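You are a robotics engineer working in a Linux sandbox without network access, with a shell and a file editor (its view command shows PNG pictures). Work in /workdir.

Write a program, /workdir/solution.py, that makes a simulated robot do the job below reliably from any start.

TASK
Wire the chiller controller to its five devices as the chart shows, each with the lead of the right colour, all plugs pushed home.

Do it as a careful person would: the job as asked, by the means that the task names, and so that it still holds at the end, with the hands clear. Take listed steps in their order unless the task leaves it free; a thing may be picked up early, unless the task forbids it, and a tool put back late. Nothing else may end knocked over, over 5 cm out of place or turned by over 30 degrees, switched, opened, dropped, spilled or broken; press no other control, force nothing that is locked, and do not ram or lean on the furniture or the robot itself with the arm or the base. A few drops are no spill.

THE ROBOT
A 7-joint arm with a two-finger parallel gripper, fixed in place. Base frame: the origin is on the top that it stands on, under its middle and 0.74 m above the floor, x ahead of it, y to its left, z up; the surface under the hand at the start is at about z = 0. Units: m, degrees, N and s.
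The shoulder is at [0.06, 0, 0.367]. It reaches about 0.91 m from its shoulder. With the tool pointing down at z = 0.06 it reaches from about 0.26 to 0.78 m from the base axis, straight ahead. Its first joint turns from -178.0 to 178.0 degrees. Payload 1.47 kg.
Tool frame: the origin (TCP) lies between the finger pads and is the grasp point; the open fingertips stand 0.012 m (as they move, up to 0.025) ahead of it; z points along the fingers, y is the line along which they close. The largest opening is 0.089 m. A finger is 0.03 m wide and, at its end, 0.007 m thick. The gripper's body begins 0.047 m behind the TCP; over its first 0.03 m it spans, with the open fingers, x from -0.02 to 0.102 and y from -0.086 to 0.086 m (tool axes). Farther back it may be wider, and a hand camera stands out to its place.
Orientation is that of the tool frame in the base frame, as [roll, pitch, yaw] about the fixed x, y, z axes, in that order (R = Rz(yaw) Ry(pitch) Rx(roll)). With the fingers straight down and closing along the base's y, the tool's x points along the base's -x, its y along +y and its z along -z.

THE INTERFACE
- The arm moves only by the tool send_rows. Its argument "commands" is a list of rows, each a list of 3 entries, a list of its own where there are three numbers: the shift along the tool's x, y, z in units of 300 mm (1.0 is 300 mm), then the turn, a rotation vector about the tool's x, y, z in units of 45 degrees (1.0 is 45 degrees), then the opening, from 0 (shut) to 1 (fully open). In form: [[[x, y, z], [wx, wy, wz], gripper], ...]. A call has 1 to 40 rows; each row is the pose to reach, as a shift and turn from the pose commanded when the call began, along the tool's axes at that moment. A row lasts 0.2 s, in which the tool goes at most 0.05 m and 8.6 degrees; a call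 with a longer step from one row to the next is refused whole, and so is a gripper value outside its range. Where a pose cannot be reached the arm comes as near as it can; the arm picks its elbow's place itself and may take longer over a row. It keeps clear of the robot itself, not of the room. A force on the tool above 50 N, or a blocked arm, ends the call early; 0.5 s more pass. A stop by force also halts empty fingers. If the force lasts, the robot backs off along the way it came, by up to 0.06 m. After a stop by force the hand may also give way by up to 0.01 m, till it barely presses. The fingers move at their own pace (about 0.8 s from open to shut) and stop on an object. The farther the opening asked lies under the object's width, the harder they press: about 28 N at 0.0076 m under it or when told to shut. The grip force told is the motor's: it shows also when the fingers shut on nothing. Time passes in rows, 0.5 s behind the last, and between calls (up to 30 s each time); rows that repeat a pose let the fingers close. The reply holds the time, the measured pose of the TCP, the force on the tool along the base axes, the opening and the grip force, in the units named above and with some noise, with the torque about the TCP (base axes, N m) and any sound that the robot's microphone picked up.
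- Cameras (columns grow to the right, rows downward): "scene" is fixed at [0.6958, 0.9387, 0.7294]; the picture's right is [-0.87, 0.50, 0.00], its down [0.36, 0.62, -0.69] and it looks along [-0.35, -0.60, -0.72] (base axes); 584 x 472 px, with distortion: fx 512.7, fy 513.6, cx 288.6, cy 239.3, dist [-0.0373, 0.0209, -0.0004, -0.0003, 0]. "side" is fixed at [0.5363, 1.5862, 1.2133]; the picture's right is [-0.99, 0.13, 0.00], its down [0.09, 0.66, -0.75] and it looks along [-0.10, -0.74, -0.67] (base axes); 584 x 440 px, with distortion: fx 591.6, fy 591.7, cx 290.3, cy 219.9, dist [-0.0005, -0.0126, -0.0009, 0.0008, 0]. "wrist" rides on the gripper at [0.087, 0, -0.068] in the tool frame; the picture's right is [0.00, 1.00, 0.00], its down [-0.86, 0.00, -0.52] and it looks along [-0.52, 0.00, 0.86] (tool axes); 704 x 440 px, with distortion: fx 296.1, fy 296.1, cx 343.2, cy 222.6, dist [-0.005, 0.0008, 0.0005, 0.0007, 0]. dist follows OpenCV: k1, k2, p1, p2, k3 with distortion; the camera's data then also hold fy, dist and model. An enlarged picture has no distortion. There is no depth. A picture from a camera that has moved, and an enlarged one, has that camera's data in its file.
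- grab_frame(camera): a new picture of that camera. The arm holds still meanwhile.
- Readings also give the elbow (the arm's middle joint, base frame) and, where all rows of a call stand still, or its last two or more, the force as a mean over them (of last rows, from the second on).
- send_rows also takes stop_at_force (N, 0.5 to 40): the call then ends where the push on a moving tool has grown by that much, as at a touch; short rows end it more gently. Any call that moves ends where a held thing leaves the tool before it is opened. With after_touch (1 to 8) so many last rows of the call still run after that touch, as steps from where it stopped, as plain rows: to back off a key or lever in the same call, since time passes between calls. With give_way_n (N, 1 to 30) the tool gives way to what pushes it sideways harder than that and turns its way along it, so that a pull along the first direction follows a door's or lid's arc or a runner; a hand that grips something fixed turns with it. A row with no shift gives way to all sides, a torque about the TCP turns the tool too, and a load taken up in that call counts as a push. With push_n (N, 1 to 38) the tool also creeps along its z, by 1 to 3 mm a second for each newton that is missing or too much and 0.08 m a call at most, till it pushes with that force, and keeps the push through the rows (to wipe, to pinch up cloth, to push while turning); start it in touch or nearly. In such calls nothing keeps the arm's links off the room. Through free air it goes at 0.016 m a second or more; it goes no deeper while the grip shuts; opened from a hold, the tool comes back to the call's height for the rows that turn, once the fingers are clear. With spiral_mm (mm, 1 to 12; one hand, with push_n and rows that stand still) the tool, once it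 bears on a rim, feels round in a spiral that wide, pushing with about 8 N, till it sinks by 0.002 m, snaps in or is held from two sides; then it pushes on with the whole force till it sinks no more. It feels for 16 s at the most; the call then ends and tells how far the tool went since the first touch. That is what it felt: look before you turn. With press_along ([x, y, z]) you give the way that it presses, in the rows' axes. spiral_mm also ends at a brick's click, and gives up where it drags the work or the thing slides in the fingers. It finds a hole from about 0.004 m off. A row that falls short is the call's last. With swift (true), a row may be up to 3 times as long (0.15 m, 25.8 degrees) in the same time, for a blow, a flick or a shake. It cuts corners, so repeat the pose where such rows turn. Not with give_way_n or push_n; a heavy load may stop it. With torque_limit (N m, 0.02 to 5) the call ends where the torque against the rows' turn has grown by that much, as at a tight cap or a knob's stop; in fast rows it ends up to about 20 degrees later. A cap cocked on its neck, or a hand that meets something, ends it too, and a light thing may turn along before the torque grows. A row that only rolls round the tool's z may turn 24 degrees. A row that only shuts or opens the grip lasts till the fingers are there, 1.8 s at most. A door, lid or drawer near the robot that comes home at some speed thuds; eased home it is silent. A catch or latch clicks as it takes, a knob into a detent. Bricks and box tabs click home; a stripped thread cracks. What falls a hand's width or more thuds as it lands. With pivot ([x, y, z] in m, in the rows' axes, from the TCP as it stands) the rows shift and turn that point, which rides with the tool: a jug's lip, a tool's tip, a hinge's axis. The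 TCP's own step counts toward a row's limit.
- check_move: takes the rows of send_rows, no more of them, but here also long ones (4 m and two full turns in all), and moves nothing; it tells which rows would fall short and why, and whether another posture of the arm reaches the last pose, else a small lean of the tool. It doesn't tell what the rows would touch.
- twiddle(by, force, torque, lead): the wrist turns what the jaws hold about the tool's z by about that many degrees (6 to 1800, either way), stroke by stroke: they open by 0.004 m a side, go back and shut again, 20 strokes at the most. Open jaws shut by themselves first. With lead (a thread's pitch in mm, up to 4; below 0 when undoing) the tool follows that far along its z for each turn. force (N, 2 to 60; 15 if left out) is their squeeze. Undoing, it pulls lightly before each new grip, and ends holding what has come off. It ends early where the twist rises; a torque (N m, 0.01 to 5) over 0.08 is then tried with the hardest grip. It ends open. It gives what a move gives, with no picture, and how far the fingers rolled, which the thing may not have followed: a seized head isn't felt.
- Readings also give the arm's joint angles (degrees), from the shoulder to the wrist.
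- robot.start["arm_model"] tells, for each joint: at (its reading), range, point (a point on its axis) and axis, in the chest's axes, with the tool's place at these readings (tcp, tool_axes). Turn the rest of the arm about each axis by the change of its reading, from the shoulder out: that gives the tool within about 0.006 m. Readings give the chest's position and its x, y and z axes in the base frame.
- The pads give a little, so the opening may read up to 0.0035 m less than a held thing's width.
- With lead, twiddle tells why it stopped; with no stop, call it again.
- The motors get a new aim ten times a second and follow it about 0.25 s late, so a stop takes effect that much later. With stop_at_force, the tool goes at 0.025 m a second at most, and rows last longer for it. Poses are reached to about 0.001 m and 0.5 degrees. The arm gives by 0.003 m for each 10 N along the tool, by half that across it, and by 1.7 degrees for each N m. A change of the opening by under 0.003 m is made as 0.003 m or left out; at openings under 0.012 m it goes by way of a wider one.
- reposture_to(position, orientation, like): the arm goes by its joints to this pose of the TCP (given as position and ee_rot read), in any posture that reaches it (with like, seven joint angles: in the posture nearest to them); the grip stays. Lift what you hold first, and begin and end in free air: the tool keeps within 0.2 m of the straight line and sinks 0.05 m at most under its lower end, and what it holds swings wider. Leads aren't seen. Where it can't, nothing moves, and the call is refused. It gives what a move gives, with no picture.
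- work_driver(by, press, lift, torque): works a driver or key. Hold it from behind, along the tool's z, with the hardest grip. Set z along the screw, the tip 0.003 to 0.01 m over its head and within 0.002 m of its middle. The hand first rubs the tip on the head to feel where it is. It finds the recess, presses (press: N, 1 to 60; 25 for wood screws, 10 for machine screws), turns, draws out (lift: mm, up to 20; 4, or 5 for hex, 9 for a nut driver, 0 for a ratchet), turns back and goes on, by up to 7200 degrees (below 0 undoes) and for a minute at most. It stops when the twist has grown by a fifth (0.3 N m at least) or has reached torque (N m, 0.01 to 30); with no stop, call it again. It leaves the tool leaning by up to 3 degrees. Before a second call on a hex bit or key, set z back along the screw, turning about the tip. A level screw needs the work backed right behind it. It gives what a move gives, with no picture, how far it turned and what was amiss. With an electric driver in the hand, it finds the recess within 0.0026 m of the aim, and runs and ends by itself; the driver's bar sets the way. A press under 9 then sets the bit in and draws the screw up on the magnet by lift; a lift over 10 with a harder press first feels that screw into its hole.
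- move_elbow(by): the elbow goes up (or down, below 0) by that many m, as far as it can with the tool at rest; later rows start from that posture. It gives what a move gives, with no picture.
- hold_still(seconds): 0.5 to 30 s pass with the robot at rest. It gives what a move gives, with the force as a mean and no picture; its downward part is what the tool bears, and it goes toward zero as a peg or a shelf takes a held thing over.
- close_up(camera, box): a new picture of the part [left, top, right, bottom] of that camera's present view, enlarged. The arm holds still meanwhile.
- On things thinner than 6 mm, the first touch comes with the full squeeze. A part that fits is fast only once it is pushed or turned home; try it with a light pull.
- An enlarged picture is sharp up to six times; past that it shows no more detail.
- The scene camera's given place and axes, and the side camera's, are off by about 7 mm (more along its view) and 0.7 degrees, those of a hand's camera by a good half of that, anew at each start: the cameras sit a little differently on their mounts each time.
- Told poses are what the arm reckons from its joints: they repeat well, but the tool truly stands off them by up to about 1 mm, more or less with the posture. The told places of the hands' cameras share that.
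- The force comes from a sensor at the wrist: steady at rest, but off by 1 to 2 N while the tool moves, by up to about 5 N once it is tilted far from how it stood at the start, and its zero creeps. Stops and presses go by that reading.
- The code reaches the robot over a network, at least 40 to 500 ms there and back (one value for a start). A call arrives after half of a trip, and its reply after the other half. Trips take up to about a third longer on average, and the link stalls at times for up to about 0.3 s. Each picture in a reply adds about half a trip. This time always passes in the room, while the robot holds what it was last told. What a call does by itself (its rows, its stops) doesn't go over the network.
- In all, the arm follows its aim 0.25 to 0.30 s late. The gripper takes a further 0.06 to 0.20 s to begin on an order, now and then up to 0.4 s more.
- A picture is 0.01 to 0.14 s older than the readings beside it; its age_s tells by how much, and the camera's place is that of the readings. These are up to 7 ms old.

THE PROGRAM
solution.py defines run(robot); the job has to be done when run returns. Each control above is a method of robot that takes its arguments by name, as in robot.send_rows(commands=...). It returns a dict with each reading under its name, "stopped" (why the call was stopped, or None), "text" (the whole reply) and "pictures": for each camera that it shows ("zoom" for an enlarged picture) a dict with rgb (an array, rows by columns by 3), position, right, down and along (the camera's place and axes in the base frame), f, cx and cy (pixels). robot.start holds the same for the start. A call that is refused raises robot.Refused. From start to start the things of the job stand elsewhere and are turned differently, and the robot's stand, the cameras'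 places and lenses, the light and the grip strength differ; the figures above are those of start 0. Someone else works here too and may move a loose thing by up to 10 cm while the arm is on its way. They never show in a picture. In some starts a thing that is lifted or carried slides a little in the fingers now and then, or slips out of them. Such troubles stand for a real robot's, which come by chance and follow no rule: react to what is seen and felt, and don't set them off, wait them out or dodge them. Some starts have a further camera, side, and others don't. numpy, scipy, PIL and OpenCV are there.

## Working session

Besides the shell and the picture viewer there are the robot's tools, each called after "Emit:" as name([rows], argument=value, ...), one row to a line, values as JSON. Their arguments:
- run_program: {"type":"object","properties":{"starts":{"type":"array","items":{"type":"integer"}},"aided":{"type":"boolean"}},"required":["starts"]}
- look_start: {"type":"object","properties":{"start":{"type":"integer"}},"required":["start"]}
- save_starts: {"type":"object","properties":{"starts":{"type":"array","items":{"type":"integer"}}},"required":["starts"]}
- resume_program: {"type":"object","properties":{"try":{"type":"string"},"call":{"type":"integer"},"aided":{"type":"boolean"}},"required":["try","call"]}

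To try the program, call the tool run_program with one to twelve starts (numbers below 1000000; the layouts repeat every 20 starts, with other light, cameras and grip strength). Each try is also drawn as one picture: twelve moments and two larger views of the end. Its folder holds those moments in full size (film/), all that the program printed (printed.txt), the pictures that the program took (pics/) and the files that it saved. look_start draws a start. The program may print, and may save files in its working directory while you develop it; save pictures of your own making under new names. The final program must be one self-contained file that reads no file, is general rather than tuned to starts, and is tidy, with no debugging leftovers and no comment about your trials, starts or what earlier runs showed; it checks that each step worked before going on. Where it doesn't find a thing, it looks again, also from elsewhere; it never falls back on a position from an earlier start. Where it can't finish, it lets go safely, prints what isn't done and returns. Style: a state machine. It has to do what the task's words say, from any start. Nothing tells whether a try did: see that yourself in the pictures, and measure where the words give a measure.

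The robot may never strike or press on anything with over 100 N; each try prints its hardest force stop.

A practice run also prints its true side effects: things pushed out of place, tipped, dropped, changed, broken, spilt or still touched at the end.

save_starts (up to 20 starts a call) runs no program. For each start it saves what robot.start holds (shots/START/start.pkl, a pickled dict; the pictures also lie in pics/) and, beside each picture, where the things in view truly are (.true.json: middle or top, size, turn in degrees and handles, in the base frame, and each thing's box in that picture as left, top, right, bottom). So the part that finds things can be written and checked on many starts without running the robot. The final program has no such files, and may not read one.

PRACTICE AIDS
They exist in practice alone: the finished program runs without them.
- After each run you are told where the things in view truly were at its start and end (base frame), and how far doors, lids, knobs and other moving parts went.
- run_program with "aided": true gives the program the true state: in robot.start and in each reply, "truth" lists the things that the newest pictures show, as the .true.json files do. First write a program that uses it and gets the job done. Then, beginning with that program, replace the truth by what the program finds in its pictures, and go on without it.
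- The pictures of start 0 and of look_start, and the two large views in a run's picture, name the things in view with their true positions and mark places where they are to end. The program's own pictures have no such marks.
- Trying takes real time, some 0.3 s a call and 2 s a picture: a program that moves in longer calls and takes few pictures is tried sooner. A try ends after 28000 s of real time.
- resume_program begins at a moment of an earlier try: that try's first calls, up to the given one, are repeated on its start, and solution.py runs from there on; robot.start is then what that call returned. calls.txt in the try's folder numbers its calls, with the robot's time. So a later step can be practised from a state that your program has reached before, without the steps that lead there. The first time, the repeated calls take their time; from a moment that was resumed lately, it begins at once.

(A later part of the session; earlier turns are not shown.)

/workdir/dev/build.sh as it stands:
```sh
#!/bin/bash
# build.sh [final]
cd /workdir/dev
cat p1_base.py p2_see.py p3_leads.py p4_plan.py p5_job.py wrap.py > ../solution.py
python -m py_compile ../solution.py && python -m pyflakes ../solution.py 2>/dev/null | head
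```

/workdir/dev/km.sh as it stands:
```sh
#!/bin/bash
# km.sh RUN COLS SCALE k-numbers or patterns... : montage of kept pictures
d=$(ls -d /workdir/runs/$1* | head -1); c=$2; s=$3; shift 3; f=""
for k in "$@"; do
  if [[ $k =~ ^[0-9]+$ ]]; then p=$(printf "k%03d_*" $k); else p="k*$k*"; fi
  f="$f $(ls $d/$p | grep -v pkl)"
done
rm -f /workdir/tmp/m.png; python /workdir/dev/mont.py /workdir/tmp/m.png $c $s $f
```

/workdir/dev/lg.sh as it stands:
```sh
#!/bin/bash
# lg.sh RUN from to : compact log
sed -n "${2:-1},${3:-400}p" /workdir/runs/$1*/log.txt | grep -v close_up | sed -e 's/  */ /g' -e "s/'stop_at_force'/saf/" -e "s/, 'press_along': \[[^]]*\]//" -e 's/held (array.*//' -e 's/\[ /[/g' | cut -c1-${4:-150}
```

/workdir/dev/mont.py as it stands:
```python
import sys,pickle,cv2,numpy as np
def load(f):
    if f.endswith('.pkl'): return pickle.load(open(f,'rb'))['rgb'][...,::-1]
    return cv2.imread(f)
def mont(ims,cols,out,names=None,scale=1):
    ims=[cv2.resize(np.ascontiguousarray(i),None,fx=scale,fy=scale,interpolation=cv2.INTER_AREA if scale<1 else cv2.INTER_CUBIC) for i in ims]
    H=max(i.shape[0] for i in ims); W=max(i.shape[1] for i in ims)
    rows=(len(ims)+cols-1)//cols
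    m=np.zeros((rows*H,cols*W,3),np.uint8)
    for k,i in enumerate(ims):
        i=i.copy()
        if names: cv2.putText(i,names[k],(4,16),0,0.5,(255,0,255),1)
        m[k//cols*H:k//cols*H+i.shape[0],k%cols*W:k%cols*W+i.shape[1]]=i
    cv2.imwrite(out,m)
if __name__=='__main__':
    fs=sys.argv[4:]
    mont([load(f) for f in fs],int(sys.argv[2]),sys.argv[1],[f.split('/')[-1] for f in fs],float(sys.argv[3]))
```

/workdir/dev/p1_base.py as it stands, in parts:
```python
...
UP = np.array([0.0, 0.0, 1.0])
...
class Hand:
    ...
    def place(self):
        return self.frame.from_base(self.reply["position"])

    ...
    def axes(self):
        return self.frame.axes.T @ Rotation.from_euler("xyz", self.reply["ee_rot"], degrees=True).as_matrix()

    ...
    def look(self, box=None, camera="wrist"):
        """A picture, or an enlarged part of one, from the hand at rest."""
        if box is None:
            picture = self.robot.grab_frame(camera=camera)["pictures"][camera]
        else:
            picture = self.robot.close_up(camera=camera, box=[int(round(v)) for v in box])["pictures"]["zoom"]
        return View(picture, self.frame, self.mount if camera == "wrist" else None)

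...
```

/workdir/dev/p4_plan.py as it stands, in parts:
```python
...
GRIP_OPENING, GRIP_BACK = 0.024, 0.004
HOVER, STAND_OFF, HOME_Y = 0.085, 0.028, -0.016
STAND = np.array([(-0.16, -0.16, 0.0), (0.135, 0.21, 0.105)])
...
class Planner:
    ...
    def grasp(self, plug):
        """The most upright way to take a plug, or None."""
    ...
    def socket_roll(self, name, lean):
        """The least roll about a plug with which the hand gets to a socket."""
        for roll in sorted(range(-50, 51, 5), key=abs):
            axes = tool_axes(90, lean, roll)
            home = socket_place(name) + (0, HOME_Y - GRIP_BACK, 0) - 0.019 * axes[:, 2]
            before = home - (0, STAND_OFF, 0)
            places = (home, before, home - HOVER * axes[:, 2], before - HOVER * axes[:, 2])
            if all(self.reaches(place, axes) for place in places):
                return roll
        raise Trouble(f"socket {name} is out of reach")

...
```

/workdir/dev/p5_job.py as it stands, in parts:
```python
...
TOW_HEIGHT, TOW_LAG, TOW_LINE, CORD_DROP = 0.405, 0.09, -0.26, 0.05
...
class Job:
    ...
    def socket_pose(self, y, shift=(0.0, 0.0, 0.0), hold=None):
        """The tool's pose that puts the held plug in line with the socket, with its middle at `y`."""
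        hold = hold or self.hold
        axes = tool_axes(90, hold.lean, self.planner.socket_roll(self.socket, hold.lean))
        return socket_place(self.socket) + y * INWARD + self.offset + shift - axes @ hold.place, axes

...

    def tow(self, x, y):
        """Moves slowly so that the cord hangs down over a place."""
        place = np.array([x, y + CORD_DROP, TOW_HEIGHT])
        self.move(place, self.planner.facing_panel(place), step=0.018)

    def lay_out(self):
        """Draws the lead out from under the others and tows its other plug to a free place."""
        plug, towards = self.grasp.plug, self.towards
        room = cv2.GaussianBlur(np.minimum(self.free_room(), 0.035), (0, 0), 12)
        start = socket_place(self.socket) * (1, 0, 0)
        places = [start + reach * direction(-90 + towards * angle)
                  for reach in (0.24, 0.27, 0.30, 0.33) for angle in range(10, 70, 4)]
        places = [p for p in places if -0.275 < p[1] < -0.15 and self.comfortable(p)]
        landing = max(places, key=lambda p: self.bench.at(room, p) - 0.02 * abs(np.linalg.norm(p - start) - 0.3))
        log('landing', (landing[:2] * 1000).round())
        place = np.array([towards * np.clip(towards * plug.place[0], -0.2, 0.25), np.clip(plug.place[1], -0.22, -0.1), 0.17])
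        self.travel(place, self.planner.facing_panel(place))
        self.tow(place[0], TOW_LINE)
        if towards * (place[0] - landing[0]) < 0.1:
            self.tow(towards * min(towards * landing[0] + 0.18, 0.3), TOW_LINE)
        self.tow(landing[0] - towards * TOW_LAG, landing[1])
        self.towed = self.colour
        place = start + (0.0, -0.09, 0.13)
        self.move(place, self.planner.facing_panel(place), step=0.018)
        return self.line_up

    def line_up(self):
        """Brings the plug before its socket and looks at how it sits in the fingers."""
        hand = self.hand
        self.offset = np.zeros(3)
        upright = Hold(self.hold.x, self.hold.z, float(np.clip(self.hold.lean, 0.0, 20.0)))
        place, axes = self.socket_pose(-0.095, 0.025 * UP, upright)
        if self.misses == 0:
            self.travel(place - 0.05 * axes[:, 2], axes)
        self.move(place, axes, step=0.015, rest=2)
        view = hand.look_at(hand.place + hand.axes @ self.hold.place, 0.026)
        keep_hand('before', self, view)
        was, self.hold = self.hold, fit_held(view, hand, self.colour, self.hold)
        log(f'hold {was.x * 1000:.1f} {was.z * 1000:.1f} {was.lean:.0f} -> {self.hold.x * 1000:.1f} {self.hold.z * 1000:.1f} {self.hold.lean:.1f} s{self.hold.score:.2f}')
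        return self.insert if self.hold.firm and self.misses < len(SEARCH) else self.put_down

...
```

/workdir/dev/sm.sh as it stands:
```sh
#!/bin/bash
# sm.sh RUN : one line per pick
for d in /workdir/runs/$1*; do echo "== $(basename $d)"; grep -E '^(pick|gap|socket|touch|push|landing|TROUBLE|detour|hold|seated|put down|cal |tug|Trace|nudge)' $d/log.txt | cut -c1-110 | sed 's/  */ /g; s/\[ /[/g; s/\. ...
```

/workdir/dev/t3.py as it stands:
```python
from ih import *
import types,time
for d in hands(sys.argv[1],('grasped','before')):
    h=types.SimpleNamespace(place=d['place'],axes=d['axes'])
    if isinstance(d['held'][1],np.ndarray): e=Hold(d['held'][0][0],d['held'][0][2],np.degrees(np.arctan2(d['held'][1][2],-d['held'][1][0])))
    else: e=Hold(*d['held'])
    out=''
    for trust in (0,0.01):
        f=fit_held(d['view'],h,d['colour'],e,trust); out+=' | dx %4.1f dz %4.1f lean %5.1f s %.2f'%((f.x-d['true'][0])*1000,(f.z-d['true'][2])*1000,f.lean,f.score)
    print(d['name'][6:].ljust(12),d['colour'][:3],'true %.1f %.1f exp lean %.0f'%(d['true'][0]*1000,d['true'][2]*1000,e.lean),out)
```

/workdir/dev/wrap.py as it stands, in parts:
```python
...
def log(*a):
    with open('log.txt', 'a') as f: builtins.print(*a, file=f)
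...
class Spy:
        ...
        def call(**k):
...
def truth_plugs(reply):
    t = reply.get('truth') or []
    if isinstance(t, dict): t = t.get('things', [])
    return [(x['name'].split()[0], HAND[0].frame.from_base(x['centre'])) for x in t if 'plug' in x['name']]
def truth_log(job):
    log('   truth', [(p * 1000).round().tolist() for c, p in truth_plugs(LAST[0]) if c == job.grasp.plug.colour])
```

Emit:
run_program(starts=[1,6,13], aided=true)

```text
start 1: the program ran to its end; ended at 303 s after 157 calls; force stops 0; side effects: none; picture: runs/012_start1/film.png
truly, at the start (base frame, m): red lead middle [0.344, 0.204, 0.005]; red plug middle [0.53, 0.319, 0.007], turned -59.0 degrees; red plug middle [0.17, 0.071, 0.007], turned 133.0 degrees; blue lead middle [0.319, 0.21, 0.007]; blue plug middle [0.435, 0.398, 0.007], turned -32.0 degrees; blue plug middle [0.212, 0.019, 0.007], turned 155.0 degrees; black lead middle [0.498, 0.271, 0.003]; black plug middle [0.659, 0.421, 0.007], turned -48.0 degrees; black plug middle [0.334, 0.124, 0.007], turned 132.0 degrees; green lead middle [0.406, 0.337, 0.003]; green plug middle [0.553, 0.501, 0.007], turned -42.0 degrees; green plug middle [0.259, 0.174, 0.007], turned 138.0 degrees; yellow lead middle [0.439, 0.285, 0.005]; yellow plug middle [0.604, 0.424, 0.007], turned 139.0 degrees; yellow plug middle [0.239, 0.219, 0.008], turned -100.0 degrees
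truly, at the end (base frame, m): red lead middle [0.322, 0.225, 0.003]; red plug middle [0.464, 0.391, 0.007], turned 135.0 degrees; red plug middle [0.17, 0.068, 0.007], turned -49.0 degrees; blue lead middle [0.32, 0.21, 0.005]; blue plug middle [0.439, 0.394, 0.007], turned -42.0 degrees; blue plug middle [0.22, 0.015, 0.007], turned 156.0 degrees; black lead middle [0.388, 0.236, 0.023]; black plug middle [0.394, 0.09, 0.04], turned -135.0 degrees; black plug middle [0.533, 0.23, 0.04], turned -134.0 degrees; green lead middle [0.404, 0.339, 0.003]; green plug middle [0.554, 0.5, 0.007], turned -45.0 degrees; green plug middle [0.26, 0.173, 0.007], turned 141.0 degrees; yellow lead middle [0.324, 0.324, 0.014]; yellow plug middle [0.18, 0.416, -0.078], turned -24.0 degrees; yellow plug middle [0.477, 0.174, 0.041], turned 39.0 degrees
trouble line_up a pose is out of reach
trouble pick the plug is not between the fingers
trouble pick the plug is not between the fingers
trouble pick the plug is not where it was
trouble pick the plug is not between the fingers
trouble pick the plug is not between the fingers

start 6: the program ran to its end; ended at 536 s after 322 calls; force stops 0; side effects: none; picture: runs/012_start6/film.png
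truly, at the start (base frame, m): red lead middle [0.356, -0.517, 0.003]; red plug middle [0.201, -0.361, 0.007], turned 45.0 degrees; red plug middle [0.511, -0.673, 0.007], turned 45.0 degrees; blue lead middle [0.26, -0.598, 0.003]; blue plug middle [0.085, -0.465, 0.007], turned -128.0 degrees; blue plug middle [0.435, -0.731, 0.007], turned 53.0 degrees; black lead middle [0.287, -0.379, 0.003]; black plug middle [0.125, -0.23, 0.007], turned 47.0 degrees; black plug middle [0.447, -0.53, 0.007], turned -133.0 degrees; green lead middle [0.168, -0.434, 0.004]; green plug middle [0.024, -0.269, 0.007], turned 41.0 degrees; green plug middle [0.314, -0.598, 0.007], turned -129.0 degrees; yellow lead middle [0.223, -0.486, 0.003]; yellow plug middle [0.09, -0.311, 0.007], turned -139.0 degrees; yellow plug middle [0.36, -0.657, 0.007], turned 46.0 degrees
truly, at the end (base frame, m): red lead middle [0.158, -0.356, 0.019]; red plug middle [0.307, -0.357, 0.04], turned -28.0 degrees; red plug middle [0.155, -0.206, 0.041], turned -39.0 degrees; blue lead middle [0.223, -0.577, 0.014]; blue plug middle [0.364, -0.414, 0.04], turned 136.0 degrees; blue plug middle [0.118, -0.708, -0.085], turned -99.0 degrees; black lead middle [0.332, -0.532, 0.019]; black plug middle [0.475, -0.526, 0.04], turned -46.0 degrees; black plug middle [0.335, -0.386, 0.04], turned -19.0 degrees; green lead middle [0.391, -0.598, 0.019]; green plug middle [0.528, -0.579, 0.04], turned -16.0 degrees; green plug middle [0.42, -0.471, 0.04], turned 134.0 degrees; yellow lead middle [0.431, -0.605, 0.021]; yellow plug middle [0.392, -0.442, 0.04], turned 134.0 degrees; yellow plug middle [0.588, -0.639, 0.04], turned 134.0 degrees
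trouble survey no plug can be taken
trouble survey no plug can be taken
trouble survey no plug can be taken
trouble survey no plug can be taken
trouble survey no plug can be taken
trouble survey no plug can be taken

start 13: the program ran to its end; ended at 173 s after 108 calls; force stops 0; side effects: none; picture: runs/012_start13/film.png
truly, at the start (base frame, m): red lead middle [0.288, -0.421, 0.003]; red plug middle [0.451, -0.569, 0.007], turned 48.0 degrees; red plug middle [0.125, -0.273, 0.007], turned -132.0 degrees; blue lead middle [0.392, -0.328, 0.003]; blue plug middle [0.555, -0.475, 0.007], turned 47.0 degrees; blue plug middle [0.229, -0.18, 0.007], turned -132.0 degrees; black lead middle [0.359, -0.516, 0.003]; black plug middle [0.527, -0.658, 0.007], turned -131.0 degrees; black plug middle [0.194, -0.372, 0.007], turned 49.0 degrees; green lead middle [0.418, -0.461, 0.003]; green plug middle [0.56, -0.629, 0.007], turned -141.0 degrees; green plug middle [0.278, -0.292, 0.007], turned 40.0 degrees; yellow lead middle [0.323, -0.422, 0.005]; yellow plug middle [0.432, -0.611, 0.007], turned -163.0 degrees; yellow plug middle [0.178, -0.259, 0.007], turned 47.0 degrees; wiring chart middle [0.145, -0.763, 0.133], turned 139.0 degrees
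truly, at the end (base frame, m): red lead middle [0.291, -0.417, 0.003]; red plug middle [0.45, -0.568, 0.007], turned -134.0 degrees; red plug middle [0.125, -0.273, 0.007], turned -132.0 degrees; blue lead middle [0.397, -0.33, 0.003]; blue plug middle [0.558, -0.479, 0.007], turned 47.0 degrees; blue plug middle [0.237, -0.179, 0.007], turned -116.0 degrees; black lead middle [0.36, -0.515, 0.003]; black plug middle [0.526, -0.66, 0.007], turned -131.0 degrees; black plug middle [0.192, -0.374, 0.007], turned 49.0 degrees; green lead middle [0.422, -0.462, 0.003]; green plug middle [0.561, -0.633, 0.007], turned -141.0 degrees; green plug middle [0.29, -0.287, 0.007], turned 34.0 degrees; yellow lead middle [0.332, -0.323, 0.013]; yellow plug middle [0.228, -0.205, 0.008], turned -81.0 degrees; yellow plug middle [0.244, -0.477, 0.04], turned 133.0 degrees
trouble line_up a pose is out of reach
trouble line_up a pose is out of reach
trouble line_up a pose is out of reach
trouble line_up a pose is out of reach
trouble line_up a pose is out of reach
trouble pick the fingers came down on something
```

```bash
cd /workdir; dev/sm.sh 012; dev/km.sh 012_start1/ 3 0.62 bench; cp tmp/m.png tmp/m1.png; grep -h '^fit' runs/012*/log.txt | sed 's/  */ /g'
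```

```text
== 012_start1
cal FLOW [0.6791 0 0.1421];cal TEMP [0.1104 0 -0.1344];cal VALVE [0.085 0 -0.1551]
black at [176 -81] h-4 moved [-1 -2] s 1.02 0.59 (0, 0);gap 0.2 w 13.3;landing [92 -270];hold -4.0 17.2 0 -> -6.0 19.3 -1.6 s0.63;socket 2 [0 0];touch -21.3 -18.2 bias 0.2 ;push 17 -14.1 SNAP;seated -14.6 s0.40
black at [129 -258] h29 moved [-1 -2] s 1.01 0.56 (0, 0);gap 0.3 w 13.7;hold -4.0 17.2 0 -> -4.4 18.8 -0.7 s0.40;socket TEMP [0.1 0 ];touch -22.1 -20.1 bias 0.1 ;push 17 -19.1 ;push 22 -14.6 SNAP;seated -14.6 s0.36
yellow at [177 -215] h-45 moved [-3 2] s 1.01 0.90 (0, 0);gap 0.3 w 13.7;landing [87 -266];hold -4.0 17.2 0 -> -4.4 18.2 2.1 s0.92;socket 4 [0.4 -0 ];touch -22.2 -19.7 bias 0.0 ;push 17 -19.0 ;push 22 -14.3 SNAP;seated -14.3 s0.90
yellow at [123 -316] h5 moved [-2 -1] s 1.00 0.94 (0, 0);gap 0.4 w 13.7;TROUBLE a pose is out of reach
yellow at [66 -336] h-85 moved [5 7] s 0.53 0.42 (0, 0);gap 0.3 w 3.5;TROUBLE the plug is not between the fingers
yellow at [61 -337] h-86 moved [7 7] s 0.55 0.38 (0, 0);gap 0.2 w 3.5;TROUBLE the plug is not between the fingers;TROUBLE the plug is not where it was
yellow at [58 -337] h-86 moved [7 7] s 0.54 0.37 (0, 0);gap 0.4 w 3.5;TROUBLE the plug is not between the fingers
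yellow at [54 -337] h-86 moved [7 6] s 0.55 0.36 (0, 0);gap 0.3 w 3.5;TROUBLE the plug is not between the fingers;
== 012_start13
cal FLOW [0.8807 0 -0.9823];detour;cal TEMP [0.2804 0 -0.2899];cal VALVE [0.2637 0 -0.2734]
yellow at [241 -123] h2 moved [-3 0] s 1.02 0.93 (0, 0);gap 0.4 w 13.3;landing [172 -270];hold -4.0 17.2 0 -> -5.4 18.9 0.1 s0.91;socket 4 [-0.2 -0 ];touch -22.3 -19.7 bias -0.1 ;push 17 -15.4 SNAP;seated -14.6 s0.89
yellow at [96 -151] h93 moved [-2 6] s 1.02 0.77 (0, 0);gap 4.9 w 13.7;TROUBLE a pose is out of reach
yellow at [144 -141] h63 moved [-2 -1] s 1.02 0.91 (0, 0);gap 0.2 w 14.1;TROUBLE a pose is out of reach
yellow at [204 -192] h35 moved [-2 -1] s 1.01 0.91 (0, 0);gap 3.9 w 13.7;TROUBLE a pose is out of reach
yellow at [220 -200] h37 moved [-2 -1] s 1.01 0.89 (0, 0);gap 4.3 w 13.7;TROUBLE a pose is out of reach
yellow at [224 -191] h46 moved [-3 -1] s 1.01 0.91 (0, 0);gap 5.5 w 13.7;TROUBLE a pose is out of reach
yellow at [244 -195] h38 moved [-3 -2] s 1.02 0.91 (0, 0);TROUBLE the fingers came down on something;
== 012_start6
detour;cal FLOW [0.0697 0 0.7375];cal TEMP [0.0904 0 -0.0856];cal VALVE [0.3059 0 0.0283]
black at [-299 -54] h-178 moved [5 -0] s 1.01 0.57 (0, -6);gap 0.3 w 13.7;landing [-27 -274];hold -4.0 19.2 0 -> -11.5 32.5 9.9 s0.35;put down [140 -140]
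black at [139 -151] h96 moved [-1 -0] s 1.01 0.58 (0, 0);gap 0.4 w 13.7;hold -4.0 17.2 0 -> -9.8 28.5 12.4 s0.37;put down [140 -140]
black at [140 -149] h94 moved [-0 -0] s 1.02 0.58 (0, 0);gap 0.3 w 13.7;hold -4.0 17.2 0 -> -4.1 18.9 4.7 s0.41;socket TEMP [-0.1 -0.1];touch -20.9 -18.0 bias 0.1 ;push 17 -14.0 SNAP;seated -14.6 s0.40
black at [-67 -210] h141 moved [1 -2] s 1.02 0.63 (0, 0);gap 4.5 w 13.9;hold -4.0 19.4 0 -> -5.6 23.3 -1.6 s0.61;socket 2 [-0.2 0 ];touch -22.0 -19.0 bias -0.0 ;push 17 -18.5 ;push 22 -17.5 ;push 27 -13.6 SNAP;seated -14.3 s0.46
red at [-153 -96] h177 moved [2 -0] s 1.00 0.90 (0, 0);gap 0.4 w 13.9;landing [-265 -236];hold -4.0 17.2 0 -> -4.1 17.7 -0.6 s0.94;socket 1 [-0 0.2];touch -22.9 -20.5 bias 0.2 ;push 17 -19.4 ;push 22 -15.0 SNAP;seated -14.6 s0.86
red at [-182 -227] h146 moved [4 1] s 1.01 0.86 (0, 0);gap 9.8 w 13.7;hold -4.0 22.1 0 -> -5.0 25.9 7.0 s0.91;socket PUMP [-1.1 0.3];touch -21.9 -18.5 bias -0.1 ;push 17 -17.8 ;push 22 -13.7 SNAP;seated -13.4 s0.89
green at [-343 -151] h174 moved [5 -1] s 0.96 0.76 (0, 0);gap 0.4 w 13.7;landing [48 -274];hold -4.0 17.2 0 -> -3.6 18.3 -0.6 s0.82;socket VALVE [-0.2 -0.2];touch -23.5 -20.9 bias 0.0 ;push 17 -20.0 ;push 22 -19.2 ;push 27 -18.9 ;push 33 -14.3 SNAP;seated -14.6 s0.82
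green at [44 -243] h147 moved [-2 0] s 0.99 0.84 (0, 0);gap 4.4 w 13.7;hold -4.0 19.4 0 -> -5.1 23.1 -0.6 s0.82;socket 5 [0 -0.2];touch -22.1 -19.5 bias 0.4 ;push 17 -18.7 ;push 22 -17.9 ;push 27 -13.9 SNAP;seated -14.3 s0.79
yellow at [170 -178] h1 moved [-4 1] s 1.02 0.91 (0, 0);gap 2.7 w 13.7;landing [53 -194];hold -4.0 18.5 0 -> -3.6 19.5 -4.0 s0.93;socket FAN [-1.7 -0.6];touch -23.4 -20.1 bias 0.2 ;push 17 -19.0 ;push 22 -15.3 SNAP;seated -14.9 s0.87
yellow at [-14 -215] h-174 moved [-1 0] s 1.01 0.94 (0, 0);gap 4.6 w 13.7;hold -4.0 19.5 0 -> -3.9 22.4 -0.2 s0.93;socket 4 [-0.2 -0.2];touch -22.9 -20.2 bias 0.1 ;push 17 -19.3 ;push 22 -14.8 SNAP;seated -14.9 s0.87
blue at [-158 -248] h-172 moved [5 0] s 1.00 0.87 (0, 0);gap 0.5 w 13.9;landing [-47 -266];hold -4.0 17.2 0 -> -3.8 17.6 -1.3 s0.94;socket 3 [-0.2 0.4];touch -22.2 -19.1 bias 0.2 ;push 17 -15.1 SNAP;seated -14.6 s0.89;TROUBLE no plug can be taken;TROUBLE no plug can be taken;TROUBLE no plug can be taken;TROUBLE no plug can be taken;TROUBLE no plug can be taken;TROUBLE no plug can be taken;
fit [ 0.5159 0.1913 -0.0001] 225.0967372696271 [ 7.1772 0.412 1.3047 -2.5791 0.6041 7.1934] 0.00018683420199401476 29 shoulder [ 0.4571 -0.1878 0.3671]
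fit [ 0.2616 -0.517 0.0004] 134.9539716589997 [ 0.4895 3.223 0.5661 0.6893 -1.7703 -5.5608] 0.00014654578238861065 27 shoulder [ 0.5082 -0.2227 0.3667]
fit [ 0.3745 -0.4032 -0.0003] 315.07484008036425 [1.0228 0.4289 1.0803 9.0382 4.6537 7.3033] 0.00010255993768310266 27 shoulder [-0.5074 0.0632 0.3674]ls: cannot access '/workdir/runs/012_start1/calls.txt/k*bench*': Not a directory
Traceback (most recent call last):
  File "/workdir/dev/mont.py", line 17, in <module>
    mont([load(f) for f in fs],int(sys.argv[2]),sys.argv[1],[f.split('/')[-1] for f in fs],float(sys.argv[3]))
    ~~~~^^^^^^^^^^^^^^^^^^^^^^^^^^^^^^^^^^^^^^^^^^^^^^^^^^^^^^^^^^^^^^^^^^^^^^^^^^^^^^^^^^^^^^^^^^^^^^^^^^^^^^
  File "/workdir/dev/mont.py", line 7, in mont
    H=max(i.shape[0] for i in ims); W=max(i.shape[1] for i in ims)
ValueError: max() iterable argument is empty
cp: cannot stat 'tmp/m.png': No such file or directory
```

View /workdir/tmp/m1.png

```text
The path /workdir/tmp/m1.png does not exist. Please provide a valid path.
```

```bash
cd /workdir; cat > dev/km.sh <<'EOF'
#!/bin/bash
# km.sh RUN COLS SCALE k-numbers or patterns... : montage of kept pictures. RUN like 012_start6 or 012
d=/workdir/runs/$1; [ -d $d ] || d=$(ls -d /workdir/runs/$1* | head -1); c=$2; s=$3; shift 3; f=""
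for k in "$@"; do
  if [[ $k =~ ^[0-9]+$ ]]; then p=$(printf "k%03d_*" $k); else p="k*$k*"; fi
  f="$f $(ls $d/$p | grep -v pkl)"
done
rm -f /workdir/tmp/m.png; python /workdir/dev/mont.py /workdir/tmp/m.png $c $s $f
EOF
sed -i 's#/workdir/runs/$1\*/log.txt#$(ls -d /workdir/runs/$1 /workdir/runs/$1* 2>/dev/null | head -1)/log.txt#' dev/lg.sh
python dev/mont.py tmp/m.png 3 0.62 $(ls runs/012_start6/k*bench.png | head -12) $(ls runs/012_start1/k*bench.png | head -5)  $(ls runs/012_start13/k*bench.png | head -1)
```

```text
(no output)
```

View /workdir/tmp/m.png

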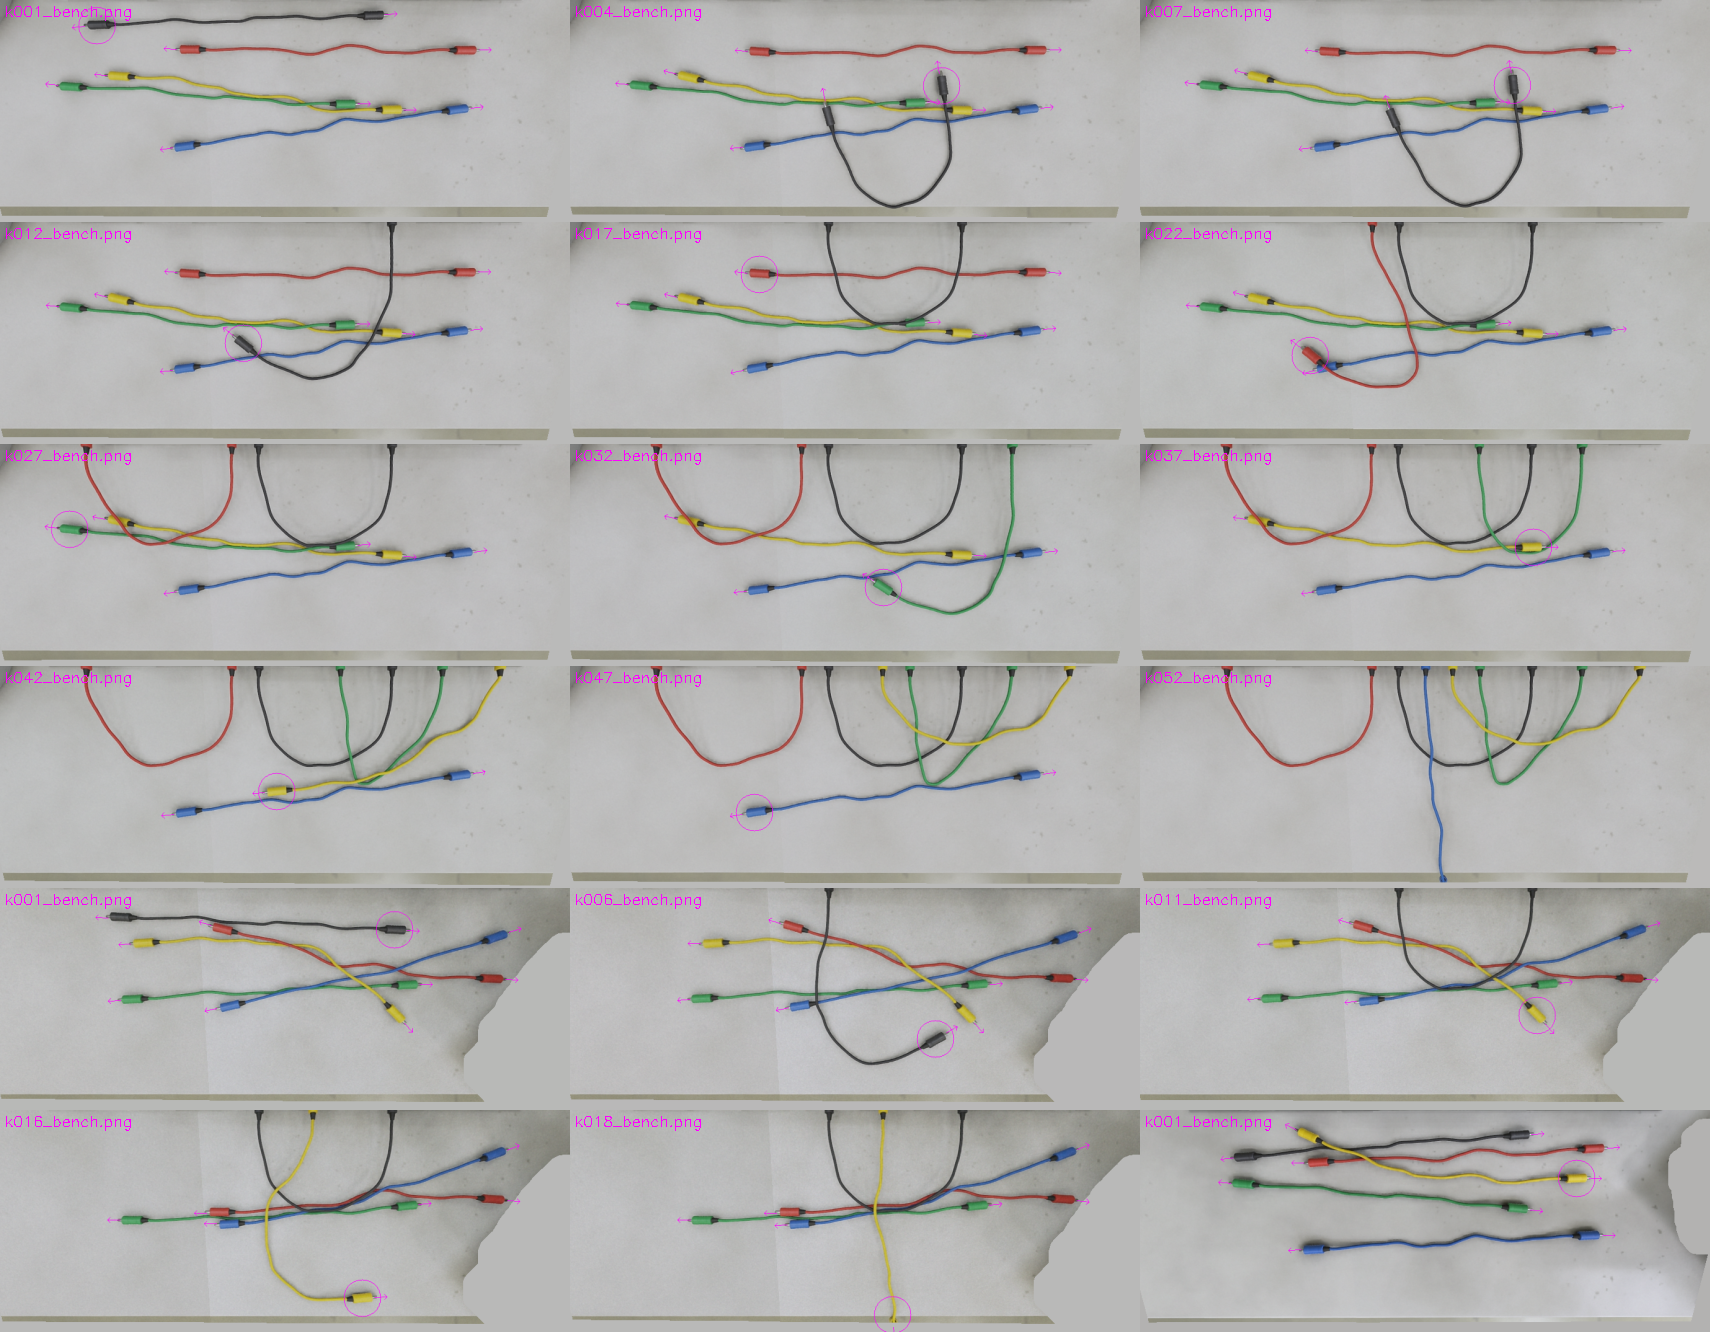

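```bash
cd /workdir/dev
python - <<'EOF'
s=open('p4_plan.py').read()
s=s.replace('''            before = home - (0, STAND_OFF, 0)
            places = (home, before, home - HOVER * axes[:, 2], before - HOVER * axes[:, 2])
''','''            before = home + LINE_UP - (0, HOME_Y, 0)
            places = (home, before, home - HOVER * axes[:, 2], before - 0.05 * axes[:, 2])
''').replace("HOVER, STAND_OFF, HOME_Y = 0.085, 0.028, -0.016","HOVER, STAND_OFF, HOME_Y = 0.085, 0.028, -0.015\nLINE_UP = np.array([0.0, -0.095, 0.025])")
open('p4_plan.py','w').write(s)
s=open('p5_job.py').read()
s=s.replace("self.socket_pose(-0.095, 0.025 * UP, upright)","self.socket_pose(0.0, LINE_UP, upright)")
a=s.index("        self.tow(place[0], TOW_LINE)"); b=s.index("        self.towed = self.colour")
s=s[:a]+'''        self.tow(place[0], -0.22)
        self.hand.look(camera='scene'); truth_log(self)
        self.tow(place[0], -0.22, 0.47)
        for k in range(4): self.hand.look(camera='scene'); truth_log(self); self.hand.call('hold_still', seconds=0.5)
        self.tow(landing[0], landing[1], 0.47)
        for k in range(10): self.hand.look(camera='scene'); truth_log(self); self.hand.call('hold_still', seconds=0.5)
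        self.tow(landing[0] - towards * 0.1, landing[1], 0.37)
        self.hand.look(camera='scene'); truth_log(self)
'''+s[b:]
s=s.replace("def tow(self, x, y):","def tow(self, x, y, z=TOW_HEIGHT):").replace("y + CORD_DROP, TOW_HEIGHT]","y + CORD_DROP, z]").replace("-0.275 < p[1] < -0.15","-0.26 < p[1] < -0.15")
open('p5_job.py','w').write(s)
s=open('wrap.py').read()
s=s.replace("log('   truth', [(p * 1000).round().tolist() for c, p in truth_plugs(LAST[0]) if c == job.grasp.plug.colour])","log('truth', LAST[0].get('time_s'), *[((p - job.hand.place * (1, 1, 0)) * 1000).round().astype(int) for c, p in truth_plugs(LAST[0]) if c == job.grasp.plug.colour and p[2] < 0.25])")
open('wrap.py','w').write(s)
EOF
./build.sh; python t3.py 012_start6 | grep bla; ./km.sh 012_start6 4 0.6 3 6 9 14
```

```text
003_before   bla true -3.4 20.4 exp lean 0  | dx -8.8 dz 13.3 lean  11.4 s 0.40 | dx  0.2 dz -0.4 lean   0.0 s 0.41
006_before   bla true -2.6 17.9 exp lean 0  | dx -7.6 dz 11.2 lean  12.9 s 0.41 | dx -7.1 dz 10.4 lean  12.2 s 0.36
009_before   bla true -2.6 16.8 exp lean 0  | dx -6.9 dz 11.5 lean  15.5 s 0.41 | dx -1.4 dz  2.0 lean   4.8 s 0.41
014_before   bla true -3.9 22.2 exp lean 0  | dx -2.2 dz  1.5 lean  -2.0 s 0.64 | dx -1.6 dz  1.0 lean  -1.6 s 0.61
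```

Emit:
run_program(starts=[13], aided=true)

```text
start 13: the program ran to its end; ended at 285 s after 215 calls; force stops 0; side effects: none; picture: runs/013_start13/film.png
truly, at the start (base frame, m): red lead middle [0.288, -0.421, 0.003]; red plug middle [0.451, -0.569, 0.007], turned 48.0 degrees; red plug middle [0.125, -0.273, 0.007], turned -132.0 degrees; blue lead middle [0.392, -0.328, 0.003]; blue plug middle [0.555, -0.475, 0.007], turned 47.0 degrees; blue plug middle [0.229, -0.18, 0.007], turned -132.0 degrees; black lead middle [0.359, -0.516, 0.003]; black plug middle [0.527, -0.658, 0.007], turned -131.0 degrees; black plug middle [0.194, -0.372, 0.007], turned 49.0 degrees; green lead middle [0.418, -0.461, 0.003]; green plug middle [0.56, -0.629, 0.007], turned -141.0 degrees; green plug middle [0.278, -0.292, 0.007], turned 40.0 degrees; yellow lead middle [0.323, -0.422, 0.005]; yellow plug middle [0.432, -0.611, 0.007], turned -163.0 degrees; yellow plug middle [0.178, -0.259, 0.007], turned 47.0 degrees; wiring chart middle [0.145, -0.763, 0.133], turned 139.0 degrees
truly, at the end (base frame, m): red lead middle [0.611, -0.591, 0.012]; red plug middle [0.542, -0.494, 0.007], turned 94.0 degrees; red plug middle [0.481, -0.714, 0.04], turned 134.0 degrees; blue lead middle [0.395, -0.326, 0.003]; blue plug middle [0.558, -0.473, 0.007], turned -130.0 degrees; blue plug middle [0.232, -0.179, 0.007], turned 50.0 degrees; black lead middle [0.36, -0.516, 0.003]; black plug middle [0.526, -0.66, 0.007], turned -131.0 degrees; black plug middle [0.192, -0.374, 0.007], turned -131.0 degrees; green lead middle [0.418, -0.461, 0.003]; green plug middle [0.56, -0.63, 0.007], turned -141.0 degrees; green plug middle [0.279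, -0.291, 0.007], turned 39.0 degrees; yellow lead middle [0.21, -0.315, 0.018]; yellow plug middle [0.048, -0.281, 0.04], turned 134.0 degrees; yellow plug middle [0.244, -0.477, 0.04], turned 134.0 degrees
trouble pick the fingers came down on something
trouble pick the fingers came down on something
trouble pick the fingers came down on something
trouble pick the fingers came down on something
trouble pick the fingers came down on something
trouble pick the fingers came down on something
```

View /workdir/tmp/m.png

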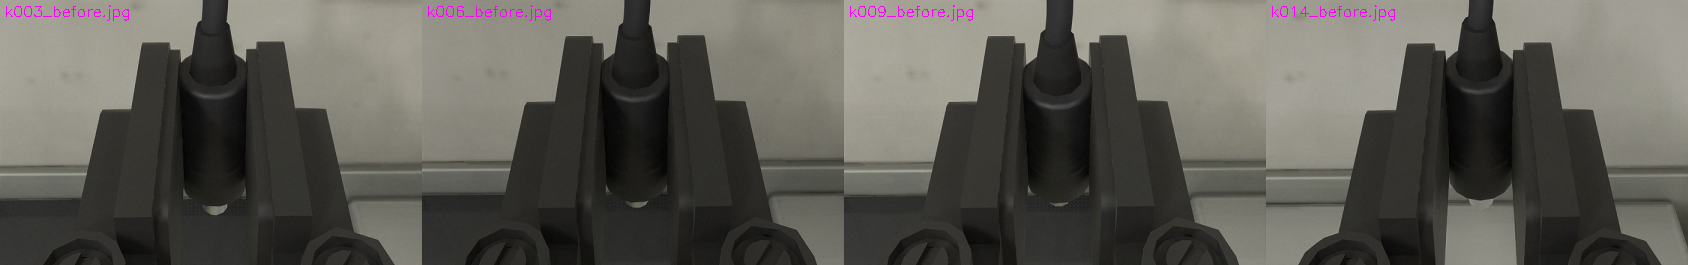

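```bash
cd /workdir; dev/sm.sh 013; grep ^truth runs/013*/log.txt | cut -c7- | sed 's/  */ /g' | tr '\n' ' '; grep -A9 'pick red' runs/013*/log.txt | tail -10 | cut -c1-220; python dev/mont.py tmp/m.png 3 0.62 $(ls runs/013*/k*bench.png | head -4) $(ls runs/013*/k*pick.jpg | tail -2)
```

```text
== 013_start13
cal FLOW [0.6806 0 -0.6123];detour;cal TEMP [0.313 0 0.4762];cal VALVE [-0.0833 0 0.4947]
yellow at [241 -123] h2 moved [-5 1] s 1.01 0.92 (0, 0);gap 1.0 w 13.7;landing [190 -260];hold -4.0 17.2 0 -> -4.1 19.0 0.3 s0.93;socket 4 [-0.4 -0.2];touch -21.8 -19.2 bias -0.1 ;push 17 -14.7 SNAP;seated -14.3 s0.91
yellow at [181 -304] h13 moved [-2 1] s 1.01 0.91 (0, 0);gap 1.0 w 13.7;hold -4.0 17.2 0 -> -4.6 19.1 -0.2 s0.93;socket FAN [-1.9 0.3];touch -21.2 -15.8 bias 0.0 ;push 17 -14.2 SNAP;seated -14.0 s0.89
red at [268 -75] h3 moved [-5 0] s 0.99 0.88 (0, 0);gap 0.8 w 14.1;landing [-146 -189];hold -4.0 17.2 0 -> -4.2 18.0 -1.6 s0.94;socket PUMP [-1.7 0.3];touch -22.2 -15.6 bias 1.0 SNAP;seated -14.9 s0.90
red at [-185 -213] h53 moved [2 1] s 1.00 0.88 (0, 0);TROUBLE the fingers came down on something
red at [-185 -213] h52 moved [1 1] s 1.00 0.88 (0, 0);TROUBLE the fingers came down on something
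red at [-184 -213] h51 moved [1 1] s 0.98 0.87 (0, 0);TROUBLE the fingers came down on something
red at [-184 -214] h51 moved [1 2] s 1.00 0.87 (0, 0);TROUBLE the fingers came down on something
red at [-183 -214] h50 moved [2 1] s 0.97 0.87 (0, 0);TROUBLE the fingers came down on something
red at [-182 -215] h50 moved [1 1] s 1.00 0.87 (0, 0);TROUBLE the fingers came down on something;
None [-36 -11 18] None [ 20 -122 57] None [ 8 -96 52] None [ 2 -83 51] None [ -2 -77 50] None [ 24 -51 50] None [ 9 -62 50] None [ 2 -66 50] None [ 0 -68 50] None [ 0 -67 50] None [ 0 -68 50] None [ 0 -68 50] None [ 0 -68 50] None [ 0 -68 50] None [ 0 -68 50] None [ 79 -79 14] None [-96 28 19] None [ 20 -94 52] None [ 8 -81 50] None [ 3 -76 50] None [ 1 -74 50] None [-27 -68 50] None [-18 -69 50] None [-14 -70 50] None [-14 -70 50] None [-14 -70 50] None [-14 -70 50] None [-14 -70 50] None [-14 -70 50] None [-14 -70 50] None [-14 -70 50] None [ 66 -80 14]   #207 repo 0  t274.2 p[   0.7 -100.2  359.6] F[ 0.4 -0.9 -0.2] w24.3/0.2 J[ -66   14    0   95   17   78 -116] 
  #208 close_up {'camera': 'wrist', 'box': [20, 0, 430, 257]} 
--
pick red at [-182. -215.] h50 moved [1. 1.] s 1.00 0.87 (0, 0)
  #212 send 4  t280.2 p[-184.2 -217.7   64.7] F[ 0.1 -0.6 -0.1] w24.3/0.0 J[-45  66  -1  58   1  56 -50] 
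  #213 send 13 {'stop_at_force': 3} t282.5 p[-184.3 -217.9   40.5] F[-0.1 -0.3  0.7] w24.3/0.1 J[-45  69  -1  56   1  55 -50] ['stopped in row 9: the force on the tool changed by as much as was asked; the commanded pose 
TROUBLE the fingers came down on something
STATE recover
  #214 send 2  t283.5 p[-184.3 -217.8   40.6] F[-0.1 -0.2  1. ] w24.3/0.1 J[-45  69  -1  56   1  55 -50] 
  #215 send 6  t285.3 p[-185.1 -217.6  124.9] F[ 0.  -0.6 -0.3] w24.3/0.0 J[-45  60  -1  59   1  61 -50] 
```

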